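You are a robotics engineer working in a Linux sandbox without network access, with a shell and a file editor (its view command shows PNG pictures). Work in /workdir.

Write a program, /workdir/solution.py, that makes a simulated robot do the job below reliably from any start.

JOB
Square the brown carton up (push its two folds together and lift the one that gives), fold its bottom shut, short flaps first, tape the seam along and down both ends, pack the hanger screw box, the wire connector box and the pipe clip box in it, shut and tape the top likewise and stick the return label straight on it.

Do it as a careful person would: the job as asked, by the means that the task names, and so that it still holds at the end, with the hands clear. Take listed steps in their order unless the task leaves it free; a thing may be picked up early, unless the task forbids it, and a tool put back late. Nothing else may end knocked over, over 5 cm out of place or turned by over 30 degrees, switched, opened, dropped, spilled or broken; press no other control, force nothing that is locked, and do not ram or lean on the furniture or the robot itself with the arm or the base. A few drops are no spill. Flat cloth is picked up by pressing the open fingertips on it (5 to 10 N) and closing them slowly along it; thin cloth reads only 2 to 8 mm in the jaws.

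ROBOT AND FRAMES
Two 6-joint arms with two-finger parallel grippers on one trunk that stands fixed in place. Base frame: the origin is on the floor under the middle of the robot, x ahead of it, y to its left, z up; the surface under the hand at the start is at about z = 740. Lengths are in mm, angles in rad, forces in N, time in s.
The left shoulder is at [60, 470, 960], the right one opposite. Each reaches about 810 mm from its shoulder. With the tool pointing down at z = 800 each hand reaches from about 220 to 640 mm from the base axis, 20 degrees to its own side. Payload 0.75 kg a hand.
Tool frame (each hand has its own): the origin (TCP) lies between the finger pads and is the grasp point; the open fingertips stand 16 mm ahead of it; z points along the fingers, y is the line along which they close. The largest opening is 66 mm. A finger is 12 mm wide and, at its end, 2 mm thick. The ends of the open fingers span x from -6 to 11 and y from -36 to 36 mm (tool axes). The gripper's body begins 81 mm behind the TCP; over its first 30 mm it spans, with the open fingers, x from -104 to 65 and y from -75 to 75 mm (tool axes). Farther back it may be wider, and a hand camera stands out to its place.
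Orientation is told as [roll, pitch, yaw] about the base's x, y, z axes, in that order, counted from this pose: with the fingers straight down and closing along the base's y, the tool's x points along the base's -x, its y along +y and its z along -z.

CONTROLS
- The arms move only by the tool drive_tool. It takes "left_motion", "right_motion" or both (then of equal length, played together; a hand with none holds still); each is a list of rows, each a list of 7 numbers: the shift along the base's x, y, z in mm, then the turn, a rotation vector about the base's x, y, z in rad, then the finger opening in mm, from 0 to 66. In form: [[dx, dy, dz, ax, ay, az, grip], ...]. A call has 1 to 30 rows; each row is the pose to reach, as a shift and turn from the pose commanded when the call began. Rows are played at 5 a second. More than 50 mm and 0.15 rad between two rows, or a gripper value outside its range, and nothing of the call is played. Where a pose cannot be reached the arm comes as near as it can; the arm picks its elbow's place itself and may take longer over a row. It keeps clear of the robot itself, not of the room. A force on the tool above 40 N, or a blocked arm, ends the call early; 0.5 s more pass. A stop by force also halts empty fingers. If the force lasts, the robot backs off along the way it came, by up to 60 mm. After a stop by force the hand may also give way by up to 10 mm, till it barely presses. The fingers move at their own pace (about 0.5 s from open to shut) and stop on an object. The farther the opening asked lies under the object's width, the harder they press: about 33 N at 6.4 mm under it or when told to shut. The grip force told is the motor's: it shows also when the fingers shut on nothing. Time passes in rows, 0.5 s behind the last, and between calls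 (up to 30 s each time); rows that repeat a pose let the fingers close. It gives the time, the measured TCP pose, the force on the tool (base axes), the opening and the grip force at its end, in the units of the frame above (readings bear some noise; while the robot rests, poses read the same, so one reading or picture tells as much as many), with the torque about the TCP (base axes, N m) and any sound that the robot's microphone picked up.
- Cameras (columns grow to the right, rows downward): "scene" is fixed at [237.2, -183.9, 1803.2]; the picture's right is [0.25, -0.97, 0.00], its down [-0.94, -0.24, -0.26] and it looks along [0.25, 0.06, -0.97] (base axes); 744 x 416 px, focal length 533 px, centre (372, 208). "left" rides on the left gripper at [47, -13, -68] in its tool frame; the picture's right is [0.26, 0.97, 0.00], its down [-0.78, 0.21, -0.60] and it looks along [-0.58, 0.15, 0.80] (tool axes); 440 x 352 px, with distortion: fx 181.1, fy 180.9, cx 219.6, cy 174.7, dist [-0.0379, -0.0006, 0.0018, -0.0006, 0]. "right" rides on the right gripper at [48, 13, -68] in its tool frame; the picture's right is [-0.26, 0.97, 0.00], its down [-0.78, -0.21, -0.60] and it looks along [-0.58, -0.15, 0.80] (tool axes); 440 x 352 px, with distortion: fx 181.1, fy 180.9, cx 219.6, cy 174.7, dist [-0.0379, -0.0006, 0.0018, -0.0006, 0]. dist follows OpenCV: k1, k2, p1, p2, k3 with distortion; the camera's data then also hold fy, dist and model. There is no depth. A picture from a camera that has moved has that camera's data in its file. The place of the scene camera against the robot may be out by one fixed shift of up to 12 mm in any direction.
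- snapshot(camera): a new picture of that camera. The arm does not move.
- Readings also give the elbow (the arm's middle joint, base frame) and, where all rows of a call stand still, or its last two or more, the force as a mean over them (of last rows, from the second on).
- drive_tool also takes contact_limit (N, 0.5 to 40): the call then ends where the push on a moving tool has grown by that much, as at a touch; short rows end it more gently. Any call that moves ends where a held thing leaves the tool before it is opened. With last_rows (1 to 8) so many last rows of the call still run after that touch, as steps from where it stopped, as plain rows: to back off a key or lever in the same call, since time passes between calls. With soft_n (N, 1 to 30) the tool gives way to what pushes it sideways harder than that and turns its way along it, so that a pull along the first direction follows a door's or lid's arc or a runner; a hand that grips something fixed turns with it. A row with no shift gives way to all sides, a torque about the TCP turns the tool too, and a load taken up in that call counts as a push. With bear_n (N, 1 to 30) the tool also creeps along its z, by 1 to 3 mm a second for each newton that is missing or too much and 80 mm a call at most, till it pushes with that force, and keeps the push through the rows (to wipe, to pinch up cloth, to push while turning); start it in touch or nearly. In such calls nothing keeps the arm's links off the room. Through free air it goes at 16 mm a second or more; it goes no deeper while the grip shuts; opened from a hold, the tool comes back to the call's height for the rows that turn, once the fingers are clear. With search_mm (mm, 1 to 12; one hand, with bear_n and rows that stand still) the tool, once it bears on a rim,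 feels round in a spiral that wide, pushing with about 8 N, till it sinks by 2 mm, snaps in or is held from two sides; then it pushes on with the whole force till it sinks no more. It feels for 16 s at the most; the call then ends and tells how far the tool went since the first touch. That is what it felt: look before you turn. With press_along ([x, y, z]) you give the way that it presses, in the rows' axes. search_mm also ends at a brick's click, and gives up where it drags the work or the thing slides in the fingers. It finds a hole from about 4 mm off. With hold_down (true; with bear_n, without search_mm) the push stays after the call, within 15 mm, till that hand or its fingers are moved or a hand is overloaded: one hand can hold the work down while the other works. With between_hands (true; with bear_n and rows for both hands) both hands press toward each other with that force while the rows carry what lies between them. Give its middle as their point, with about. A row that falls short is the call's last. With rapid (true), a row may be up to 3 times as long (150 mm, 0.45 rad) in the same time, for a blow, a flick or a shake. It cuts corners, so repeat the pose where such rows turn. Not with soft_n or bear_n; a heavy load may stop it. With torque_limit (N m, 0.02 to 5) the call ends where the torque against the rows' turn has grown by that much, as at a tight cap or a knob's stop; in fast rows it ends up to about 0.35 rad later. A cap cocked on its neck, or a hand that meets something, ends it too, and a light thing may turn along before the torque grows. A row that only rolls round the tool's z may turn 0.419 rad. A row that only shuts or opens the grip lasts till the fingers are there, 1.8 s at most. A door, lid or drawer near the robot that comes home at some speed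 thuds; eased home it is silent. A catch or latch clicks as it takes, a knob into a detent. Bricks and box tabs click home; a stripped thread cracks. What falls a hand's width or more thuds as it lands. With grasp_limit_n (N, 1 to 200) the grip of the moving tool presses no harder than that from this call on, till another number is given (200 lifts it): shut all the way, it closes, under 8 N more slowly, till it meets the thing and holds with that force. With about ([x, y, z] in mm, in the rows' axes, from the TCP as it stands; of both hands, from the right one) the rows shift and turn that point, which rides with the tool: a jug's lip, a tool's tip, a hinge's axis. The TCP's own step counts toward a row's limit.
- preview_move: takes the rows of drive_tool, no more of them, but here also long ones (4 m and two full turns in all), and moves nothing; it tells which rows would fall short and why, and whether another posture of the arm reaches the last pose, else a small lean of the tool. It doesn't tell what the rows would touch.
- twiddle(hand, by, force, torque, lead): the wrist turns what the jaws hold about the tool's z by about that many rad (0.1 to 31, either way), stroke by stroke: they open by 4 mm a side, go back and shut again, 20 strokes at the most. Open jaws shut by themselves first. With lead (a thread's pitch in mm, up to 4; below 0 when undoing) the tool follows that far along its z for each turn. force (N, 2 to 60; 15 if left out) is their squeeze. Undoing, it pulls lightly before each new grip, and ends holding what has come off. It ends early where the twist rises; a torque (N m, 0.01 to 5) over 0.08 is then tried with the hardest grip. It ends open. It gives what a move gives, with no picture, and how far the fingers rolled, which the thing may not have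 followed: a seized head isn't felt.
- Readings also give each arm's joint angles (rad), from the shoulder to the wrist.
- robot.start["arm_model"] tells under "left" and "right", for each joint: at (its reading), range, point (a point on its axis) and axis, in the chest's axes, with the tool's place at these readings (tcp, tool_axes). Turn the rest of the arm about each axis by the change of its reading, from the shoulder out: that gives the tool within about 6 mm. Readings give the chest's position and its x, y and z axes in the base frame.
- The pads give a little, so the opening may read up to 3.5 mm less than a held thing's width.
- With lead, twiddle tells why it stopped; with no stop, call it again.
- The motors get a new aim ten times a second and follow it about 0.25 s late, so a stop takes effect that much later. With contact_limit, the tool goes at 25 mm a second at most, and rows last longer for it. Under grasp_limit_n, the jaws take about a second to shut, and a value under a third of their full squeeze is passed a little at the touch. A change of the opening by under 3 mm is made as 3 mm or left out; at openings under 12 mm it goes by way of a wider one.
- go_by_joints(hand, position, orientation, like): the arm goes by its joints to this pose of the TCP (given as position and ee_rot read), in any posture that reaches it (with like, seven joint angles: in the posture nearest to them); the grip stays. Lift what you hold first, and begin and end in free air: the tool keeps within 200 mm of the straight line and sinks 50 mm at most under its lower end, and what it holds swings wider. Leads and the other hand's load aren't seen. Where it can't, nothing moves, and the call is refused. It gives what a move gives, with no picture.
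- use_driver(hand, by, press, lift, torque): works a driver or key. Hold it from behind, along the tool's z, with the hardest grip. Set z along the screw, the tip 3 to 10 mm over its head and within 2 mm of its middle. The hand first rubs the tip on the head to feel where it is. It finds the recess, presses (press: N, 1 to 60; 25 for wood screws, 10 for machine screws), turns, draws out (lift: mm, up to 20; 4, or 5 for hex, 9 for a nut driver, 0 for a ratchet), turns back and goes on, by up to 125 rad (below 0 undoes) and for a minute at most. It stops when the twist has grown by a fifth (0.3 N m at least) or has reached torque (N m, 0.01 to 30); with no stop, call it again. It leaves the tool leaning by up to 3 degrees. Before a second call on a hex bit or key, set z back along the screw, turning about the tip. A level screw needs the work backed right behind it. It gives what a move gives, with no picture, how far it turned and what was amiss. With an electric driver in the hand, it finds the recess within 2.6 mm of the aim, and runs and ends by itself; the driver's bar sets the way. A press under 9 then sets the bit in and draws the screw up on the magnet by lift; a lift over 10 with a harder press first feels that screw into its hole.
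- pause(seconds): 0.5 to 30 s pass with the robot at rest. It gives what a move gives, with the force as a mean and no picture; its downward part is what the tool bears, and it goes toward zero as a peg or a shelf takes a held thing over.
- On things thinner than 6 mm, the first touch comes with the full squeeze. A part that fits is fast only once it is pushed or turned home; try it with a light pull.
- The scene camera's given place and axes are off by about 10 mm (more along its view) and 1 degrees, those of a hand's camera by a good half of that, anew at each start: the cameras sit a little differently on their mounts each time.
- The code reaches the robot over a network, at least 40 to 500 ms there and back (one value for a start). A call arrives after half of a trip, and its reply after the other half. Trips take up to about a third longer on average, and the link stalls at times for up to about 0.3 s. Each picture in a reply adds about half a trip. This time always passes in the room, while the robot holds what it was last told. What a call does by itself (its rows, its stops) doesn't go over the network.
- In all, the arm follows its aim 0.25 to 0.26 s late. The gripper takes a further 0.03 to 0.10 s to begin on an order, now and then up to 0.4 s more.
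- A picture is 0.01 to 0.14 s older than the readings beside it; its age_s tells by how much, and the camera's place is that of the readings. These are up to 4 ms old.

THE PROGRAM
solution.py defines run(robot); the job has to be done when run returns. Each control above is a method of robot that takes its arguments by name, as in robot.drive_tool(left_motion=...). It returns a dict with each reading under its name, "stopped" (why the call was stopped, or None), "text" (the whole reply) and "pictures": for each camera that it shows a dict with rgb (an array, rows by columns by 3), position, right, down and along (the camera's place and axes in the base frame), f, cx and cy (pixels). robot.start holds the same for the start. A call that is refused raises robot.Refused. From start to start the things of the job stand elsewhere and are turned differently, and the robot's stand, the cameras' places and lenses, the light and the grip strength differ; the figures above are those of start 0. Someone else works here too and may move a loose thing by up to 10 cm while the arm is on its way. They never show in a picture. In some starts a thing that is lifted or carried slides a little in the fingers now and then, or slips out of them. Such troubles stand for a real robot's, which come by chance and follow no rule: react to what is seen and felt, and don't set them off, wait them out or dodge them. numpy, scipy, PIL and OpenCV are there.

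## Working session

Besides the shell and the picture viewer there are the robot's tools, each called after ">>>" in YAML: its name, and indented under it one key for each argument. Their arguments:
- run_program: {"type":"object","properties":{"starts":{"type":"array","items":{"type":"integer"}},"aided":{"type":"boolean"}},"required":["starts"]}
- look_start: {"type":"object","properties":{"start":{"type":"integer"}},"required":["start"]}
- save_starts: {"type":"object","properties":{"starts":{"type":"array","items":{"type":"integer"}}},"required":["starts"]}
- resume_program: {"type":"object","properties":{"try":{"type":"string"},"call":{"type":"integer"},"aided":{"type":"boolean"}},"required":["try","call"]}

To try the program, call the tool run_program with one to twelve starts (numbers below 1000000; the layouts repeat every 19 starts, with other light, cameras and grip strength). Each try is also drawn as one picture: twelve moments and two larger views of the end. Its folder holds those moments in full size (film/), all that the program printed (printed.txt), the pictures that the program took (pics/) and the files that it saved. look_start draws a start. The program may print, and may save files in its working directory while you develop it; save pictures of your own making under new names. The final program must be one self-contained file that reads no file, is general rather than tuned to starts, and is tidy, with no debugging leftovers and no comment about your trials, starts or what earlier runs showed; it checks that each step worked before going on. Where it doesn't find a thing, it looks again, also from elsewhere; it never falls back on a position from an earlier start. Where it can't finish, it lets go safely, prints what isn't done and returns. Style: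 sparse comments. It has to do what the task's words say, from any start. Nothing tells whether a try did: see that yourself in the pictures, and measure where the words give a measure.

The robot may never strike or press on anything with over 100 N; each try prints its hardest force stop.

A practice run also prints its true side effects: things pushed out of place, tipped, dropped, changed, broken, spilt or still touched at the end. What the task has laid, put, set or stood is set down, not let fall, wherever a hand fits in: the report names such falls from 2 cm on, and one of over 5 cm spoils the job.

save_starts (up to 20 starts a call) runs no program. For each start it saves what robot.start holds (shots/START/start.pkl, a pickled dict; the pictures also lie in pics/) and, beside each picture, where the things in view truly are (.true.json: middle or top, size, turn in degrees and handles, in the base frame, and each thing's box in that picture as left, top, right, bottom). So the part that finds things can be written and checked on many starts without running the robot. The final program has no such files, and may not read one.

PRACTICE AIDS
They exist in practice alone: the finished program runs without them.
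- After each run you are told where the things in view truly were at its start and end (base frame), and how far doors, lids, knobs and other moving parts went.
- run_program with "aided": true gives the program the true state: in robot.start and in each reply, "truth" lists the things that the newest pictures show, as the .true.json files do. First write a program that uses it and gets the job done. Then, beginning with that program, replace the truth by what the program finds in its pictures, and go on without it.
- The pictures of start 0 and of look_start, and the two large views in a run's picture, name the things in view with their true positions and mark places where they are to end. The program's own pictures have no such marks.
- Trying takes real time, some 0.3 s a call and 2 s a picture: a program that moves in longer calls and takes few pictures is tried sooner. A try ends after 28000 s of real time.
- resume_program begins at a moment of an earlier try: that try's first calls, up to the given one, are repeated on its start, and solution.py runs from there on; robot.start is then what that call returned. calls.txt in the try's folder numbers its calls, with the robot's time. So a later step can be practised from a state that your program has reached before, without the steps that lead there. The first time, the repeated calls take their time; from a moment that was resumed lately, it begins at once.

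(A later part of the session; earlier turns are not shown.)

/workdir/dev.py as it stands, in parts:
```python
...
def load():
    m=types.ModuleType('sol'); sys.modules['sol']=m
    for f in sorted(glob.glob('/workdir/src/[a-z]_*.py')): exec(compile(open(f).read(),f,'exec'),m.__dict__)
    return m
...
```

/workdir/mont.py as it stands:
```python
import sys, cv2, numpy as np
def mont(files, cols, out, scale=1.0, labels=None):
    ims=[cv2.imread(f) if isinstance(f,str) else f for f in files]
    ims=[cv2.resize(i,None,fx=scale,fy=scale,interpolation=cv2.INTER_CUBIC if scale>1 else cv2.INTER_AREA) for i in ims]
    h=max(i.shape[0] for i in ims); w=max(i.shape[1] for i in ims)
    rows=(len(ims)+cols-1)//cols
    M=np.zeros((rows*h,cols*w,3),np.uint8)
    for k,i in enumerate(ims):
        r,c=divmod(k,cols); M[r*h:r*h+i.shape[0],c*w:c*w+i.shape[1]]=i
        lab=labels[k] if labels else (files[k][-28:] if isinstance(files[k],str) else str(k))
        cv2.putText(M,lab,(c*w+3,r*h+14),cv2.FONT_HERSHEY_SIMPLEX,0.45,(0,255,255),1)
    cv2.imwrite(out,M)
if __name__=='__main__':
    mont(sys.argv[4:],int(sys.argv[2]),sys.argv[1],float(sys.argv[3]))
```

```bash
cd /workdir && ls runs | tail -20 && ls runs/101_start1 runs/101_start1/film && ls runs/101_start1/p | wc -l && cat lk.py && cat lgs.sh && cat lib.py | head -60
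```

```text
089_start5
090_start5
091_start5
092_start5
093_start5
094_start5
095_start1
096_start1
097_start1
097_start3
098_start1
098_start3
099_start3
100_start1
100_start10
100_start3
101_start0
101_start1
101_start13
101_start2
runs/101_start1:
calls.txt
film
film.png
log.txt
p
pics
printed.txt
solution.py
st_0_0.0_336_308.pkl
st_108_184.2_290_290.pkl
st_133_225.8_291_291.pkl
st_14_21.6_294_290.pkl
st_158_262.0_291_291.pkl
st_203_337.7_386_288.pkl
st_213_357.5_387_409.pkl
st_230_387.4_392_387.pkl
st_248_421.2_322_268.pkl
st_272_461.5_406_390.pkl
st_288_492.1_290_271.pkl
st_299_518.3_290_289.pkl
st_326_566.6_291_291.pkl
st_347_603.7_291_288.pkl
st_368_639.0_293_289.pkl
st_387_672.2_294_289.pkl
st_406_702.9_292_290.pkl
st_431_742.7_291_430.pkl
st_45_74.4_290_289.pkl
st_472_814.7_381_288.pkl
st_482_834.9_381_366.pkl
st_501_866.4_381_348.pkl
st_518_899.4_313_270.pkl
st_541_939.6_375_390.pkl
st_558_972.6_288_273.pkl
st_569_999.5_289_287.pkl
st_589_1032.1_291_291.pkl
st_598_1051.7_525_290.pkl
st_630_1103.6_290_291.pkl
times.txt

runs/101_start1/film:
00_0s.png
01_118s.png
02_338s.png
03_436s.png
04_630s.png
05_768s.png
06_840s.png
07_1000s.png
08_1065s.png
09_1082s.png
10_1094s.png
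11_1104s.png
172
import sys,glob,cv2,os
from mont import mont
# lk.py cols scale filter [run] [crop x0,y0,x1,y1]; hand pictures are turned upright
runs=sorted(glob.glob('/workdir/runs/*'),key=lambda s:int(os.path.basename(s).split('_')[0]))
run=runs[-1] if len(sys.argv)<5 or sys.argv[4]=='-' else glob.glob(f'/workdir/runs/{sys.argv[4]}*')[0]
fs=sorted(glob.glob(run+'/p/*.png')); flt=sys.argv[3] if len(sys.argv)>3 else ''
if flt.startswith('film'): fs=sorted(glob.glob(run+'/film/*.png')); flt=flt[4:]
if ':' in flt:
    c,sl=flt.split('/') if '/' in flt else ('',flt)
    fs=[f for f in fs if c in os.path.basename(f)][slice(*[int(x) if x else None for x in sl.split(':')])]
else: fs=[f for f in fs if any(k in os.path.basename(f) for k in flt.split(','))]
ims=[cv2.imread(f) for f in fs]
ims=[i[::-1,::-1].copy() if 'left' in f or 'right' in f else i for i,f in zip(ims,fs)]
if len(sys.argv)>5: a,b,c,d=map(int,sys.argv[5].split(',')); ims=[i[b:d,a:c] if i.shape[1]>500 else i for i in ims]
mont(ims,int(sys.argv[1]),'/workdir/v/a.png',float(sys.argv[2]),[os.path.basename(f) for f in fs]); print(run,len(fs))
#!/bin/bash
# lgs.sh n [from]: logs of the last n run folders
for r in $(ls -d /workdir/runs/* | sort -V | tail -${1:-1}); do echo $r; sed -n "/${2:-.}/,\$p" $r/log.txt | grep -v '^#' | grep -v '^ *\(File "\(cfg\|<str\|/workdir/dev\)\|[~^]\{3,\}\|try: S\)' | cut -c1-190; grep '^#.*\(!!\|{\)' $r/log.txt | grep -v "'heard'\|'pressing'" | cut -c1-180 | head -12; done
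import numpy as np, json, pickle, cv2, os
from scipy.spatial.transform import Rotation as Rot
np.set_printoptions(precision=2, suppress=True, linewidth=200)
R0=np.diag([-1.,1,-1]); HANDS=('left','right')
V=lambda *a: np.array(a,float)
X,Y,Z=np.eye(3)
def unit(v): v=np.asarray(v,float); return v/np.linalg.norm(v)
def rv(a): return Rot.from_rotvec(np.array(a,float)).as_matrix()
def rlog(R): return Rot.from_matrix(R).as_rotvec()
def rpy(r,p,y): return Rot.from_euler('xyz',[r,p,y]).as_matrix()@R0
def erot(R): return Rot.from_matrix(R@R0).as_euler('xyz')
def frame(z,x=None,y=None):
    z=unit(z)
    if y is None:
        x=unit(x-z*np.dot(x,z)); y=np.cross(z,x)
    else:
        y=unit(y-z*np.dot(y,z)); x=np.cross(y,z)
    return np.stack([x,y,z],1)
def hd(a): return V(np.cos(a),np.sin(a),0)
LIM=np.array([[-3.054,3.054],[-1.815,1.2217],[.035,3.1067],[-3.054,3.054],[-1.8326,2.199],[-3.054,3.054]])
LU=np.hypot(300,60); AU=np.arctan2(60,300)
MIR=np.diag([1.,-1,1])
def ik(h,p,R,flip=False):
    if h=='left': p=MIR@p; R=MIR@R@MIR
    w=p-199.7*R[:,2]-V(60,-470,960)
    q1=np.arctan2(w[1],w[0]); r=np.hypot(w[0],w[1]); d=np.hypot(r,w[2])
    if d>LU+300-.01: return None
    a=np.arctan2(r,w[2])
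    u=a-np.arccos((d*d+LU*LU-9e4)/(2*d*LU)); f=a+np.arccos((d*d+9e4-LU*LU)/(600*d))
    q2=u-AU; q3=f-q2
    M=(rv(Z*q1)@rv(Y*f)).T@R
    q5=np.arccos(np.clip(M[2,2],-1,1)); q4=np.arctan2(M[1,2],M[0,2]); q6=np.arctan2(M[2,1],-M[2,0])
    q=V(q1,q2,q3,q4,q5,q6)
    if flip: q[3]-=np.pi*np.sign(q4); q[4]=-q5; q[5]-=np.pi*np.sign(q6)
    return q
def margin(h,p,R):
    q=ik(h,p,R)
    return -9 if q is None else float(np.min(np.minimum(q-LIM[:,0],LIM[:,1]-q)))
class Bot:
    def __init__(s,robot):
        s.robot=robot; s.r=robot.start; s.f=open('log.txt','a'); s.truth={}; s.n=0; s.rec=[]
        s.take(s.r)
        s.cmd={h:s.pose(h) for h in HANDS}; s.grip={h:66. if s.r[h+'_gripper_force']<3 and s.r[h+'_opening']>60 else (0. if s.r[h+'_gripper_force']>3 else s.r[h+'_opening']) for h in HANDS}
    def log(s,*a): print(*a,file=s.f,flush=True)
    def take(s,r):
        if 'left_position' in r: s.r=r
        if 'truth' in r:
            for t in r['truth']: s.truth[t['name'].replace('brown carton ','')]=t
            s.seen=[t['name'].replace('brown carton ','') for t in r['truth']]
        return r
    def pose(s,h): return np.array(s.r[h+'_position']), rpy(*s.r[h+'_ee_rot'])
    def force(s,h): return np.array(s.r[h+'_ft_force'])
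    def q(s,h): return np.array(s.r[h+'_joint angles'])[[0,1,3,4,5,6]]
    KN=('clock','stopped','text','pictures','truth','chest position','chest axes')
    def show(s,tag,hands):
        r=s.r
        for h in hands:
            p,R=s.pose(h)
            s.log(f"#{s.n} {tag} {h[0].upper()} p",p.round().astype(int),'e',np.array(r[h+'_ee_rot']),'lag',(s.cmd[h][0]-p).round().astype(int),'F',s.force(h).round().astype(int),'g',r[h+'_opening'],round(r[h+'_gripper_force']))
        ex={k:v for k,v in r.items() if k not in s.KN and not k.startswith(('left_','right_')) and 'joints allow' not in k and 'stop' not in k}
```

View /workdir/runs/101_start1/film.png

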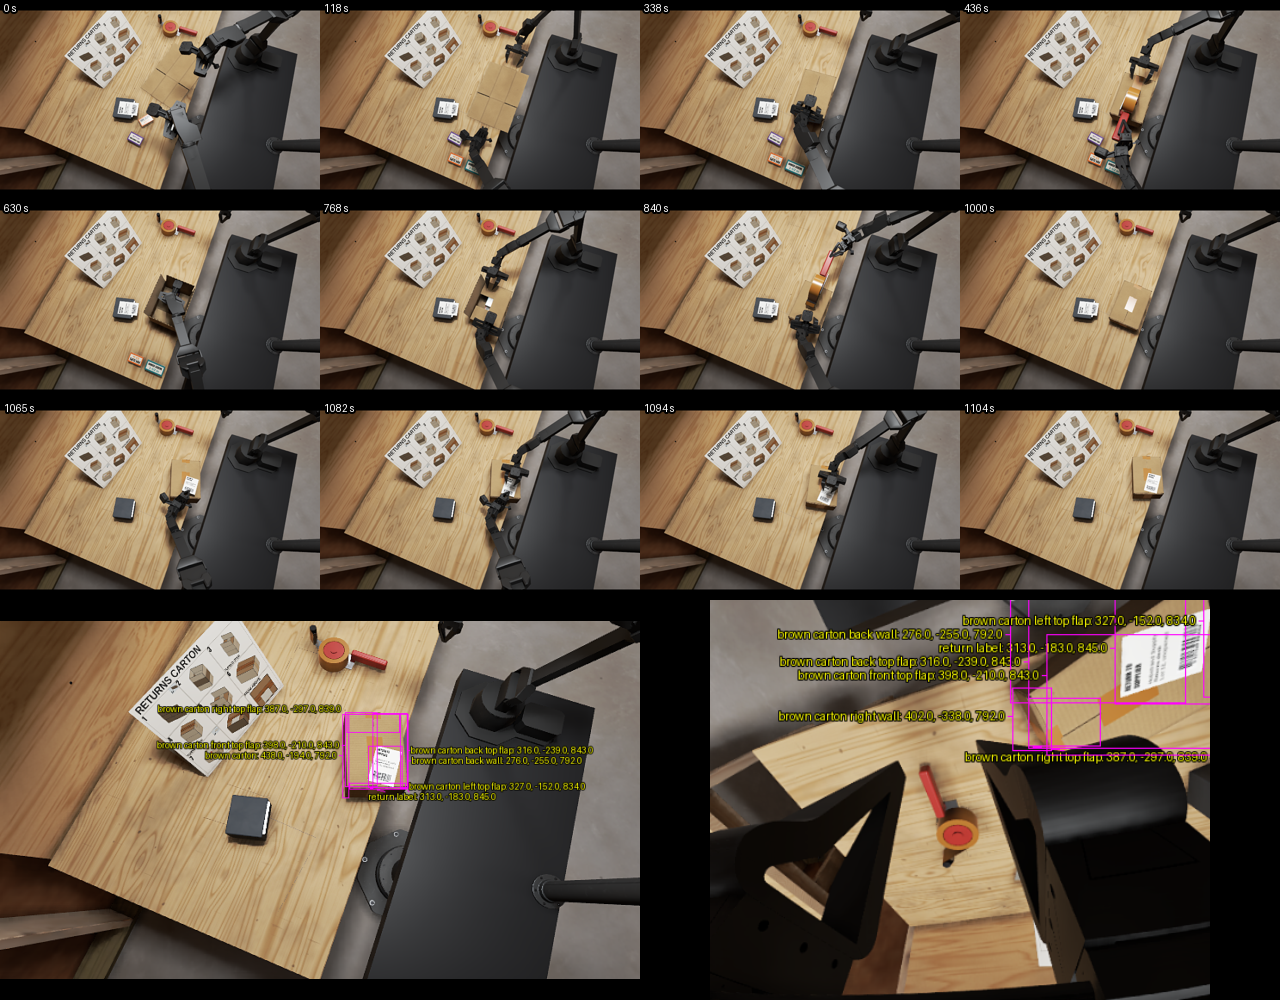

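```bash
cd /workdir && python3 -c "
import pickle,glob
for f in sorted(glob.glob('runs/101_start1/p/*.pkl')):
    d=pickle.load(open(f,'rb')); print(f[-14:-4],d['step'],d['who'][-3:],end=' | ')
" | fold -w 220 | head -60
```

```text
0002_scene survey ['main', 'snap'] | /0003_left survey ['main', 'snap'] | 0005_right survey ['main', 'snap'] | 0008_scene survey ['main', 'snap'] | 0011_scene survey ['main', 'snap'] | /0012_left survey ['main', 'snap'] 
| 0013_right survey ['main', 'snap'] | /0017_left clear_table ['clear_table', 'pick_box', 'snap'] | /0033_left clear_table ['clear_table', 'pick_box', 'snap'] | 0046_scene square ['main', 'square', 'snap'] | 0048_scene s
quare ['drag_flat', 'expect_lying', 'snap'] | 0056_scene square ['main', 'square', 'snap'] | 0058_scene square ['drag_flat', 'expect_lying', 'snap'] | 0066_scene square ['main', 'square', 'snap'] | 0070_scene square ['li
ft_fold', 'expect_lying', 'snap'] | 0106_scene square ['main', 'square', 'snap'] | /0107_left square ['main', 'square', 'snap'] | 0108_right square ['main', 'square', 'snap'] | 0109_scene stand_up ['main', 'stand_up', 's
nap'] | 0120_scene stand_up ['stand_up', 'carry', 'snap'] | /0121_left stand_up ['stand_up', 'carry', 'snap'] | 0122_right stand_up ['stand_up', 'carry', 'snap'] | 0124_scene stand_up ['stand_up', 'carry', 'snap'] | /012
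5_left stand_up ['stand_up', 'carry', 'snap'] | 0126_right stand_up ['stand_up', 'carry', 'snap'] | 0134_scene shut ['shut', 'line_up', 'snap'] | 0159_scene long ['main', 'shut', 'snap'] | 0179_scene long ['main', 'shut'
, 'snap'] | 0197_scene long ['main', 'shut', 'snap'] | 0203_scene long ['main', 'shut', 'snap'] | 0212_scene tape ['main', 'tape', 'snap'] | 0215_scene strip1 ['lay_strip', 'hover', 'snap'] | 0217_scene strip1 ['lay_stri
p', 'hover', 'snap'] | /0240_left pass1 ['tape2', 'pass_gun', 'snap'] | 0249_scene strip2 ['tape2', 'tape3', 'snap'] | 0256_scene strip2 ['lay_strip', 'hover', 'snap'] | 0258_scene strip2 ['lay_strip', 'hover', 'snap'] |
 0260_scene strip2 ['lay_strip', 'hover', 'snap'] | 0281_right pass2 ['tape4', 'pass_gun', 'snap'] | 0300_scene turn_over ['main', 'turn_over', 'snap'] | 0313_scene turn_over ['turn_over', 'carry', 'snap'] | /0314_left t
urn_over ['turn_over', 'carry', 'snap'] | 0315_right turn_over ['turn_over', 'carry', 'snap'] | 0317_scene turn_over ['turn_over', 'carry', 'snap'] | /0318_left turn_over ['turn_over', 'carry', 'snap'] | 0319_right turn_
over ['turn_over', 'carry', 'snap'] | 0327_scene spread_flap ['spread_flap', 'line_up', 'snap'] | 0348_scene wire connector box ['pack', 'pack_box', 'snap'] | /0351_left wire connector box ['pack_box', 'pick_box', 'snap'
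] | 0365_scene wire connector box ['pack', 'pack_box', 'snap'] | 0369_scene pipe clip box ['pack', 'pack_box', 'snap'] | /0371_left pipe clip box ['pack_box', 'pick_box', 'snap'] | 0384_scene pipe clip box ['pack', 'pack
_box', 'snap'] | 0388_scene hanger screw box ['pack', 'pack_box', 'snap'] | /0390_left hanger screw box ['pack_box', 'pick_box', 'snap'] | 0403_scene hanger screw box ['pack', 'pack_box', 'snap'] | 0407_scene shut ['shut
', 'line_up', 'snap'] | 0432_scene long ['main', 'shut', 'snap'] | 0446_scene long ['main', 'shut', 'snap'] | 0466_scene long ['main', 'shut', 'snap'] | 0472_scene long ['main', 'shut', 'snap'] | 0481_scene tape ['main',
 'tape', 'snap'] | 0484_scene strip1 ['lay_strip', 'hover', 'snap'] | 0486_scene strip1 ['lay_strip', 'hover', 'snap'] | 0488_scene strip1 ['lay_strip', 'hover', 'snap'] | /0510_left pass1 ['tape2', 'pass_gun', 'snap'] |
 0519_scene strip2 ['tape2', 'tape3', 'snap'] | 0526_scene strip2 ['lay_strip', 'hover', 'snap'] | 0528_scene strip2 ['lay_strip', 'hover', 'snap'] | 0550_right pass2 ['tape4', 'pass_gun', 'snap'] | 0570_scene stick_labe
l ['main', 'stick_label', 'snap'] | 0579_scene stick_label ['slide', 'carry', 'snap'] | 0581_scene stick_label ['slide', 'carry', 'snap'] | 0589_scene stick_label ['main', 'stick_label', 'snap'] | /0594_left take ['stick
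_label', 'take_label', 'snap'] | 0602_scene lay ['stick_label', 'lay_label', 'snap'] | 0604_scene lay ['stick_label', 'lay_label', 'snap'] | 0606_scene lay ['stick_label', 'lay_label', 'snap'] | 0608_scene lay ['stick_la
bel', 'lay_label', 'snap'] | 0615_scene lay ['stick_label', 'lay_label', 'snap'] | 0617_scene lay ['stick_label', 'lay_label', 'snap'] | 0619_scene lay ['stick_label', 'lay_label', 'snap'] | 0622_scene lay ['stick_label'
, 'lay_label', 'snap'] | 0624_scene lay ['stick_label', 'lay_label', 'snap'] | 0626_scene lay ['stick_label', 'lay_label', 'snap'] | 0630_scene lay ['stick_label', 'lay_label', 'snap'] | 
```

```bash
cd /workdir && python3 - <<'E'
import cv2,numpy as np
from mont import mont
r='runs/101_start1/p/'
fs=['0249_scene','0300_scene','0519_scene','0570_scene','0589_scene','0630_scene']
ims=[cv2.imread(r+f+'.png') for f in fs]
print(ims[0].shape)
import pickle
out=[]
for f,i in zip(fs,ims):
    d=pickle.load(open(r+f+'.pkl','rb'))
    t=[t for t in d['truth'] if t['name']=='brown carton' or 'inside' in t['name']][0]
    b=t['box']; cx,cy=int((b[0]+b[2])/2),int((b[1]+b[3])/2)
    i=cv2.copyMakeBorder(i,100,100,100,100,0)
    out.append(cv2.resize(i[cy+20:cy+180,cx+20:cx+180],None,fx=2.6,fy=2.6,interpolation=cv2.INTER_CUBIC))
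mont(out,3,'v/a.png',1,fs)
E
sed -n '/== tape/,$p' runs/101_start1/log.txt | grep -n "rip\|snap\|==" | cut -c1-200 | head -70
```

```text
(416, 744, 3)
1:== tape @call 203 pics 30 clock 338 real 428
12:== strip1 @call 213 pics 31 clock 358 real 464
18:#220 R(399,-276,1043) lag(-2,1,-1) F(1,-1,5) g22 {'heard': 'rip'}
20:#222 R(397,-335,1030) lag(-1,-2,0) F(4,2,2) g22 {'heard': 'rip'}
21:#223 R(396,-401,1011) lag(3,-4,3) F(-6,4,2) g22 {'heard': 'rip, rip'}
22:#224 R(400,-452,986) lag(4,-1,7) F(-6,6,-2) g22 {'heard': 'rip'}
24:#226 R(401,-439,978) lag(-2,12,10) F(7,-12,-8) g22 {'heard': 'rip'}
27:#229 R(386,-261,1143) lag(-6,11,16) F(-7,-8,-13) g23 {'heard': 'snap'}
29:== pass1 @call 230 pics 33 clock 387 real 522
47:== strip2 @call 248 pics 34 clock 421 real 573
59:#262 L(383,139,1043) lag(-4,-6,13) F(1,0,3) g22 {'heard': 'rip'}
60:#263 L(383,139,1036) lag(-4,-6,8) F(1,-0,5) g22 {'heard': 'rip'}
61:#264 L(378,196,1033) lag(-2,-1,12) F(7,-6,-1) g22 {'heard': 'rip'}
62:#265 L(378,266,1021) lag(-2,-3,10) F(2,-1,2) g22 {'heard': 'rip'}
63:#266 L(374,313,999) lag(-0,-4,14) F(2,-0,-1) g22 {'heard': 'snap, rip'}
67:#270 L(380,276,975) lag(-5,-4,5) F(1,-0,7) g23 {'heard': 'rip'}
68:#271 L(404,129,1140) lag(1,-2,9) F(-7,5,-0) g22 {'heard': 'rip'}
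69:#272 L(406,244,1245) lag(-3,-3,17) F(-11,6,-17) g22 {'heard': 'rip, snap'}
70:== pass2 @call 272 pics 38 clock 462 real 654
85:== back @call 288 pics 39 clock 492 real 700
96:== turn_over @call 299 pics 39 clock 518 real 737
120:== spread_flap @call 326 pics 46 clock 567 real 820
140:== pack @call 347 pics 47 clock 604 real 884
141:== wire connector box @call 347 pics 47 clock 604 real 884
165:== pipe clip box @call 368 pics 50 clock 639 real 930
188:== hanger screw box @call 387 pics 53 clock 672 real 973
210:== shut @call 406 pics 56 clock 703 real 1015
234:== long @call 431 pics 57 clock 743 real 1094
288:== tape @call 472 pics 61 clock 815 real 1238
299:== strip1 @call 482 pics 62 clock 835 real 1284
306:#491 R(372,-250,967) lag(-2,1,-1) F(1,-0,5) g22 {'heard': 'rip'}
308:#493 R(365,-310,951) lag(-1,-1,3) F(8,2,-4) g22 {'heard': 'rip'}
310:#495 R(360,-426,908) lag(2,-1,6) F(-4,3,1) g22 {'heard': 'snap, rip'}
312:#497 R(363,-410,905) lag(-4,8,4) F(2,-8,-2) g23 {'heard': 'rip'}
315:#500 R(352,-224,1075) lag(3,7,15) F(-6,-7,-10) g24 {'heard': 'snap, rip, snap'}
317:== pass1 @call 501 pics 65 clock 866 real 1357
334:== strip2 @call 518 pics 66 clock 899 real 1401
346:#531 L(394,176,950) lag(4,2,5) F(0,-0,6) g22 {'heard': 'rip'}
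348:#533 L(392,235,933) lag(5,4,10) F(7,-3,-4) g22 {'heard': 'rip'}
350:#535 L(393,351,899) lag(9,3,10) F(-7,-2,1) g22 {'heard': 'snap'}
351:#536 L(399,348,896) lag(2,-9,9) F(-0,7,-0) g22 {'heard': 'rip'}
353:#538 L(392,341,890) lag(-3,-20,15) F(4,16,-9) g23 {'heard': 'rip'}
354:#539 L(389,340,865) lag(-7,-21,10) F(2,13,0) g23 {'heard': 'snap, rip'}
355:#540 L(377,180,1033) lag(1,-15,24) F(-7,11,-11) g23 {'heard': 'snap'}
357:== pass2 @call 541 pics 69 clock 940 real 1490
373:== back @call 558 pics 70 clock 973 real 1540
384:== stick_label @call 569 pics 70 clock 1000 real 1575
406:== take @call 589 pics 74 clock 1032 real 1623
415:== lay @call 598 pics 75 clock 1052 real 1643
447:== end @call 630 pics 86 clock 1104 real 1751Traceback (most recent call last):
  File "<stdin>", line 12, in <module>
KeyError: 'box'
```

View /workdir/v/a.png

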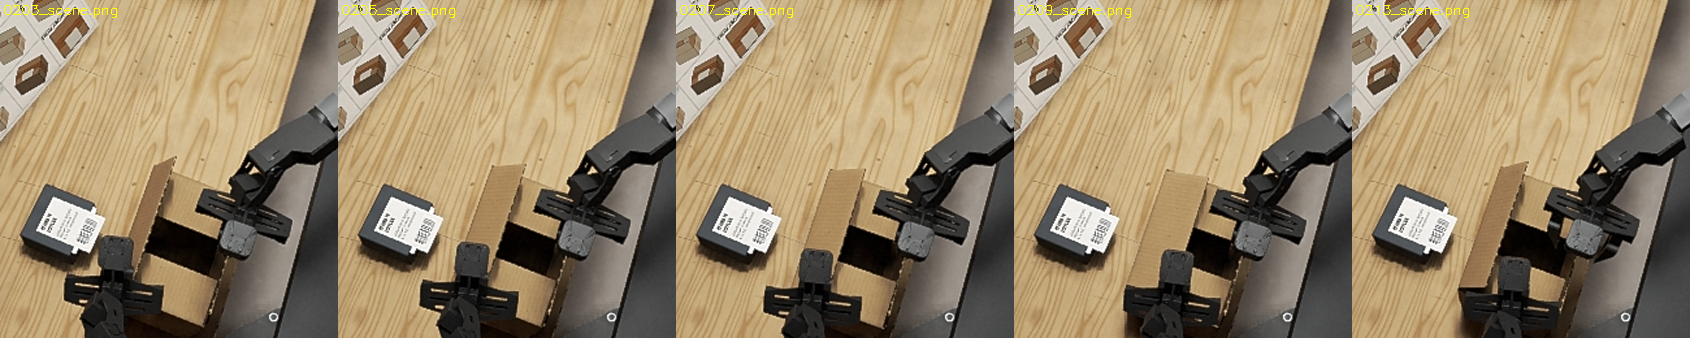

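```bash
cd /workdir && cat > tl.py <<'E'
"""Test data loader."""
import cv2,numpy as np,pickle,glob,os,json
from mont import mont
np.set_printoptions(precision=1,suppress=True,linewidth=200)
def load(f):
    if not f.endswith('.pkl'): f=glob.glob('/workdir/runs/'+f.split('/')[0]+'/p/'+f.split('/')[1]+'*.pkl')[0]
    d=pickle.load(open(f,'rb')); d['pic']['rgb']=cv2.imread(f[:-4]+'.png')[...,::-1].copy(); d['file']=f
    d['T']={t['name'].replace('brown carton ',''):t for t in d['truth'] or []}; d['cam']=f[:-4].split('_')[-1]
    return d
def proj(pic,p):
    d=(np.asarray(p,float)-pic['position'])@np.array([pic['right'],pic['down'],pic['along']]).T
    return d[...,:2]/d[...,2:]*pic['f']+(pic['cx'],pic['cy'])
def crop(im,c,r,s):
    cx,cy=int(c[0]),int(c[1]); i=cv2.copyMakeBorder(im,400,400,400,400,0)
    return cv2.resize(i[cy+400-r:cy+400+r,cx+400-r:cx+400+r],None,fx=s,fy=s,interpolation=cv2.INTER_CUBIC)
E
python3 - <<'E'
from tl import *
out=[];fs=['0249','0300','0519','0570','0589','0630']
for f in fs:
    d=load('101_start1/'+f); c=d['T']['inside']['top']
    out.append(crop(d['pic']['rgb'][...,::-1],proj(d['pic'],(c[0],c[1],850)),80,2.7))
mont(out,3,'v/a.png',1,fs)
print(d['pic'].keys()); print(d['T'].keys()); 
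for k in ('inside','return label','left top flap','brown carton'): print(d['T'].get(k))
E
```

```text
Traceback (most recent call last):
  File "<stdin>", line 4, in <module>
KeyError: 'inside'
```

View /workdir/v/a.png

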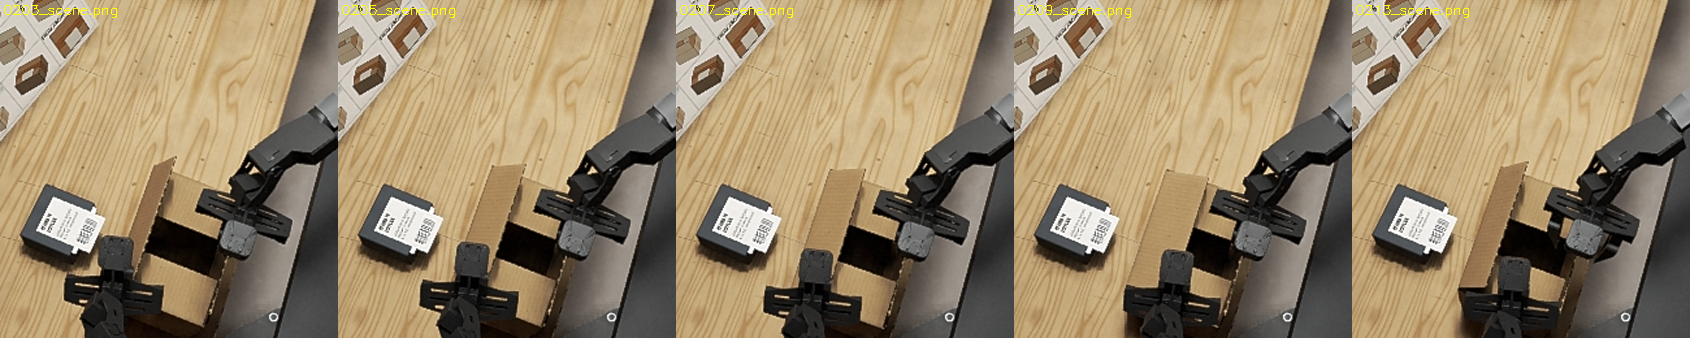

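```bash
cd /workdir && python3 - <<'E'
from tl import *
out=[];fs=['0249','0300','0519','0570','0589','0630']
for f in fs:
    d=load('101_start1/'+f); c=d['T']['brown carton']['centre']
    out.append(crop(d['pic']['rgb'][...,::-1],proj(d['pic'],(c[0]-80,c[1],850)),80,2.7))
mont(out,3,'v/a.png',1,fs)
print(d['pic'].keys()); print(d['T'].keys()); 
for k in ('inside','return label','left top flap','brown carton'): print(d['T'].get(k))
E
```

```text
dict_keys(['position', 'right', 'down', 'along', 'f', 'cx', 'cy', 'age_s', 'rgb'])
dict_keys(['brown carton', 'return label', 'right top flap', 'back top flap', 'right wall', 'back wall', 'front top flap', 'left top flap'])
None
{'name': 'return label', 'centre': [313.0, -183.0, 845.0], 'size': [76.0, 114.0, 0.0], 'yaw': -175.0, 'tilt': 0, 'foot_top_z': [844.0, 846.0]}
{'name': 'brown carton left top flap', 'centre': [327.0, -152.0, 834.0], 'handles': [[339.0, -184.0, 829.0]], 'moves': 'turns', 'axis': [0.94, 0.35, 0.0], 'pivot': [312.0, -111.0, 839.0], 'now': 97.4, 'shut_open': [90.0, 0.0]}
{'name': 'brown carton', 'centre': [438.0, -194.0, 792.0], 'size': [240.0, 101.0, 4.0], 'yaw': -68.0, 'tilt': 90, 'foot_top_z': [742.0, 843.0]}
```

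View /workdir/v/a.png

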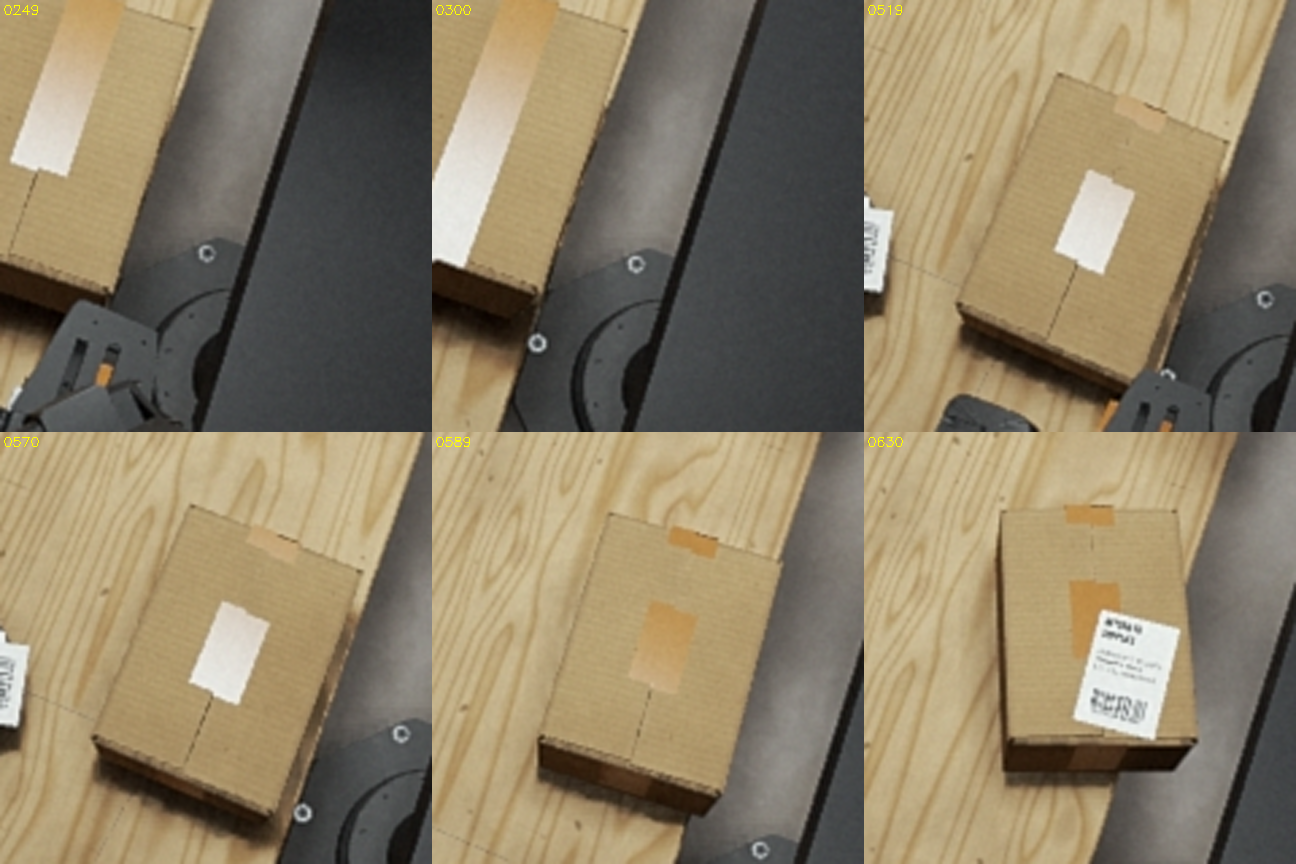

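```bash
cd /workdir && sed -n '/== strip1 @call 482/,/== pass1/p;/== strip2 @call 518/,/== pass2/p;/== take/,$p' runs/101_start1/log.txt | cut -c1-230; cat runs/101_start1/printed.txt | tail -20
```

```text
== strip1 @call 482 pics 62 clock 835 real 1284
#483 R(372,-240,1041) lag(-1,0,10) F(0,0,1) g22
#485 R(368,-247,1016) lag(-1,1,11) F(7,1,-4) g22
#487 R(369,-249,1015) lag(1,0,11) F(7,-0,-4) g22
off [-5.   1.8 20.2] [137.  -31.  232.1]
#489 R(369,-250,981) lag(1,2,4) F(1,1,3) g22
#490 R(371,-250,974) lag(-1,2,1) F(0,2,4) g22
#491 R(372,-250,967) lag(-2,1,-1) F(1,-0,5) g22 {'heard': 'rip'}
#492 R(373,-250,956) lag(-3,1,-2) F(2,-0,7) g22
#493 R(365,-310,951) lag(-1,-1,3) F(8,2,-4) g22 {'heard': 'rip'}
#494 R(358,-377,933) lag(4,-3,4) F(-5,4,3) g22
#495 R(360,-426,908) lag(2,-1,6) F(-4,3,1) g22 {'heard': 'snap, rip'}
#496 R(364,-416,906) lag(-1,5,3) F(2,-5,2) g22
#497 R(363,-410,905) lag(-4,8,4) F(2,-8,-2) g23 {'heard': 'rip'}
#498 R(360,-407,903) lag(-6,14,6) F(4,-12,-12) g23
#499 R(354,-403,874) lag(-8,14,5) F(1,-12,1) g23
#500 R(352,-224,1075) lag(3,7,15) F(-6,-7,-10) g24 {'heard': 'snap, rip, snap'}
#501 R(348,-319,1205) lag(1,-2,12) F(-6,-2,-14) g23
== pass1 @call 501 pics 65 clock 866 real 1357
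== strip2 @call 518 pics 66 clock 899 real 1401
  standing (386,-15,793) 88.3 {'left': 97.5, 'right': 90.0, 'back': 90.3, 'front': 90.3} 748.0 [91.2]
#520 R(380,-141,937) lag(2,-1,3) F(0,1,4) g66
#521 R(377,-114,903) lag(6,3,8) F(-6,-6,2) g66
#522 R(383,-112,874) lag(7,3,8) F(-6,-4,4) g66
#523 R(388,-109,863) lag(2,-0,19) F(-7,-6,14) g65 bear12
#524 R(388,-109,863) lag(2,-0,0) F(-7,-7,14) g65 bear12
#525 L(383,168,1023) lag(6,-1,16) F(1,-0,1) g22
#527 L(392,177,1001) lag(6,-1,13) F(2,1,0) g22
off [-3.9 10.6 21.4] [ 60.1  31.  222. ]
#529 L(390,177,962) lag(8,1,12) F(2,-0,1) g22
#530 L(392,176,957) lag(6,2,8) F(2,-0,4) g22
#531 L(394,176,950) lag(4,2,5) F(0,-0,6) g22 {'heard': 'rip'}
#532 L(395,176,941) lag(3,2,2) F(1,0,6) g22
#533 L(392,235,933) lag(5,4,10) F(7,-3,-4) g22 {'heard': 'rip'}
#534 L(393,306,920) lag(7,2,8) F(-1,-1,2) g22
#535 L(393,351,899) lag(9,3,10) F(-7,-2,1) g22 {'heard': 'snap'}
#536 L(399,348,896) lag(2,-9,9) F(-0,7,-0) g22 {'heard': 'rip'}
#537 L(394,343,893) lag(1,-13,12) F(4,9,-5) g23
#538 L(392,341,890) lag(-3,-20,15) F(4,16,-9) g23 {'heard': 'rip'}
#539 L(389,340,865) lag(-7,-21,10) F(2,13,0) g23 {'heard': 'snap, rip'}
#540 L(377,180,1033) lag(1,-15,24) F(-7,11,-11) g23 {'heard': 'snap'}
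#541 L(375,275,1164) lag(6,0,17) F(-7,4,-12) g23
== pass2 @call 541 pics 69 clock 940 real 1490
== take @call 589 pics 74 clock 1032 real 1623
#590 L(540,227,997) lag(5,-4,10) F(-8,7,1) g30
#591 L(520,83,824) lag(1,-3,8) F(-3,6,4) g30
#592 L(521,83,819) lag(1,-6,10) F(-5,8,4) g30
#593 L(521,79,821) lag(1,-5,9) F(-5,8,5) g30
#595 L(558,79,820) lag(4,-4,9) F(-8,9,6) g30
#596 L(560,78,819) lag(5,-2,10) F(-8,8,5) g30
#597 L(561,78,822) lag(3,-2,7) F(-9,8,6) g0
#598 L(525,69,929) lag(1,-3,25) F(6,-8,-6) g0
== lay @call 598 pics 75 clock 1052 real 1643
#599 L(303,-58,858) lag(4,-5,12) F(-6,9,2) g0
#600 L(321,-114,940) lag(3,-3,11) F(-3,6,2) g0
#601 L(324,-116,928) lag(3,-3,9) F(-4,6,2) g0
   hover True (-6,-44,110) yaw -4 {'tilt': 32, 'foot_top_z': [874.0, 931.0]} ['(26,-41,130)', '(-310,-96,277)'] []
#603 L(326,-118,898) lag(1,-2,7) F(-0,1,4) g0
   45 True (-7,-41,80) yaw -3 {'tilt': 31, 'foot_top_z': [845.0, 901.0]} ['(24,-39,100)', '(-310,-96,277)'] []
#605 L(323,-108,877) lag(1,-1,6) F(0,-2,2) g0
   25 True (-3,-44,70) yaw -3 {'tilt': 19, 'foot_top_z': [845.0, 881.0]} ['(34,-41,79)', '(-310,-96,277)'] []
#607 L(322,-103,861) lag(2,-1,6) F(1,-2,4) g0
   10 True (1,-45,62) yaw -3 {'tilt': 9, 'foot_top_z': [845.0, 865.0]} ['(39,-42,63)', '(-310,-96,277)'] []
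#609 R(326,-212,948) lag(-0,1,2) F(2,-0,5) g40
#610 R(322,-175,906) lag(2,4,5) F(-2,-2,2) g40
#611 R(326,-168,878) lag(-1,1,1) F(3,0,4) g40
#612 R(322,-170,874) lag(1,-0,1) F(2,0,4) g40
#613 R(323,-170,865) lag(-1,-1,10) F(-1,-1,8) g40 bear8
#614 R(323,-169,865) lag(-0,-1,0) F(-1,-3,11) g40 bear8
   pressed True (3,-45,60) yaw -3 {'tilt': 5, 'foot_top_z': [845.0, 861.0]} ['(41,-42,59)', '(-3,-41,59)'] []
#616 L(322,-102,860) lag(2,-1,7) F(-1,2,4) g13
   opened True (3,-45,58) yaw -3 {'tilt': 0, 'foot_top_z': [844.0, 857.0]} ['(40,-42,62)', '(-3,-41,58)'] []
#618 L(330,-59,859) lag(2,-2,21) F(8,-9,-8) g14
   drawn True (4,-45,52) yaw -3 {'tilt': 0, 'foot_top_z': [844.0, 846.0]} ['(82,-30,61)', '(-3,-41,58)'] []
#620 L(328,-13,964) lag(0,2,16) F(8,-9,-5) g14
#621 L(292,470,1088) lag(-2,-0,2) F(6,1,1) g14
   away True (4,-45,52) yaw -3 {'tilt': 0, 'foot_top_z': [844.0, 846.0]} ['(628,-28,279)', '(-3,-41,58)'] []
#623 R(325,-122,865) lag(-6,10,-1) F(-5,-10,8) g40 bear6
   wiped True (51,-38,52) yaw -8 {'tilt': 0, 'foot_top_z': [844.0, 846.0]} ['(629,-29,279)', '(43,-35,59)'] []
#625 R(319,-198,864) lag(2,-12,1) F(5,11,9) g40 bear6
   wiped True (-20,-50,52) yaw -1 {'tilt': 0, 'foot_top_z': [844.0, 846.0]} ['(629,-29,278)', '(-31,-48,58)'] []
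#627 R(316,-212,945) lag(5,3,19) F(-1,-1,-6) g40
#628 R(296,-465,1095) lag(-6,-5,-5) F(0,-0,-6) g40
   end True (-25,-52,52) yaw 1 {'tilt': 0, 'foot_top_z': [844.0, 846.0]} ['(629,-30,278)', '(-310,-94,278)'] []
== end @call 630 pics 86 clock 1104 real 1751
```

```bash
cd /workdir && python3 - <<'E'
from tl import *
out=[];fs=['0602','0608','0615','0619','0622','0624','0626','0630']
for f in fs:
    d=load('101_start1/'+f); c=(360,-190)
    out.append(crop(d['pic']['rgb'][...,::-1],proj(d['pic'],(c[0],c[1],850)),80,2.3))
mont(out,4,'v/a.png',1,fs)
E
```

```text
(no output)
```

View /workdir/v/a.png

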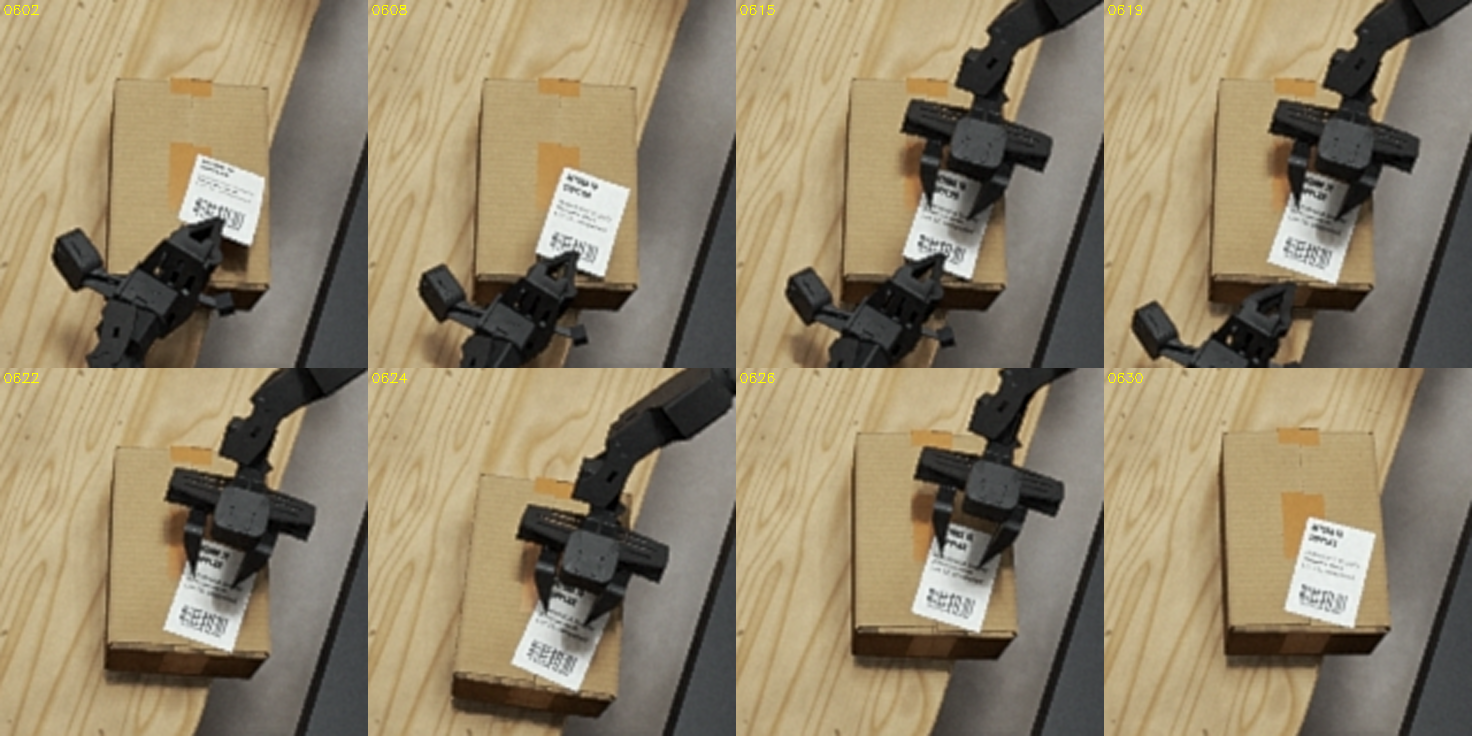

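```bash
cd /workdir && python3 - <<'E'
from tl import *
out=[];lab=[]
for r in ['101_start0','101_start2','101_start13']:
  for f in ['0002','0008']:
    d=load(r+'/'+f); im=d['pic']['rgb'][...,::-1].copy()
    for h,(p,R) in d['pose'].items():
        u=proj(d['pic'],p+16*R[:,2]); cv2.circle(im,tuple(int(x) for x in u),2,(0,0,255),-1)
    out.append(im); lab.append(r+f)
mont(out,2,'v/a.png',1,lab)
E
```

```text
(no output)
```

View /workdir/v/a.png

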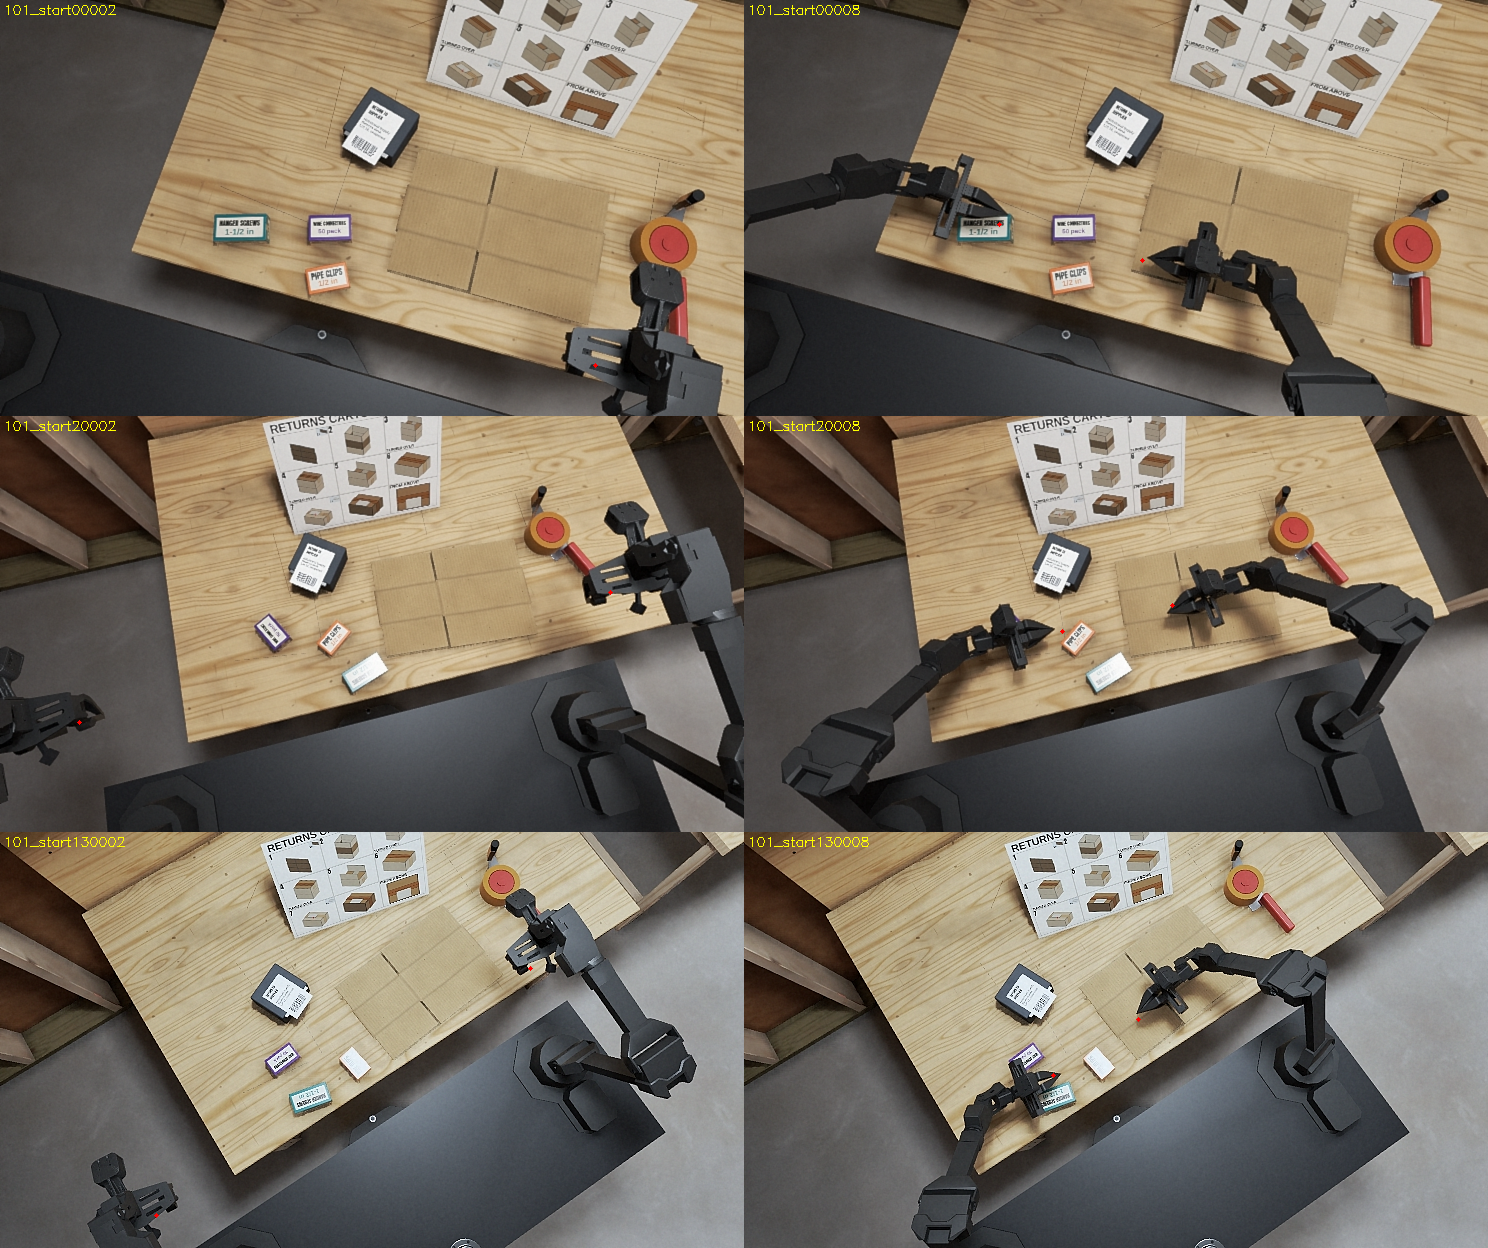

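```bash
cd /workdir && python3 - <<'E'
from tl import *
out=[];lab=[]
for r in ['101_start0','101_start1','101_start13']:
  fs=[f for f in sorted(glob.glob(f'runs/{r}/p/*scene.pkl'))]
  sel=[]
  for f in fs:
    d=pickle.load(open(f,'rb')); w=d['who'][-2]
    sel.append((f,w,d['step']))
  pick=[[s for s in sel if s[1]=='stand_up'][0],[s for s in sel if s[1]=='carry'][0],[s for s in sel if s[1]=='line_up'][0]]+[s for s in sel if s[1]=='shut'][:2]+[[s for s in sel if s[1]=='hover'][0]]
  for f,w,_ in pick:
    d=load(f); c=d['T']['brown carton']['centre']
    c=(400,-200 if w=='stand_up' else -70,880)
    R=int(d['pic']['f']*.235)
    out.append(cv2.resize(crop(d['pic']['rgb'][...,::-1],proj(d['pic'],c),R,1),(290,290),interpolation=cv2.INTER_CUBIC)); lab.append(r[4:]+' '+f[-14:-10]+w)
mont(out,6,'v/a.png',1,lab)
E
```

```text
Traceback (most recent call last):
  File "<stdin>", line 11, in <module>
KeyError: 'brown carton'
```

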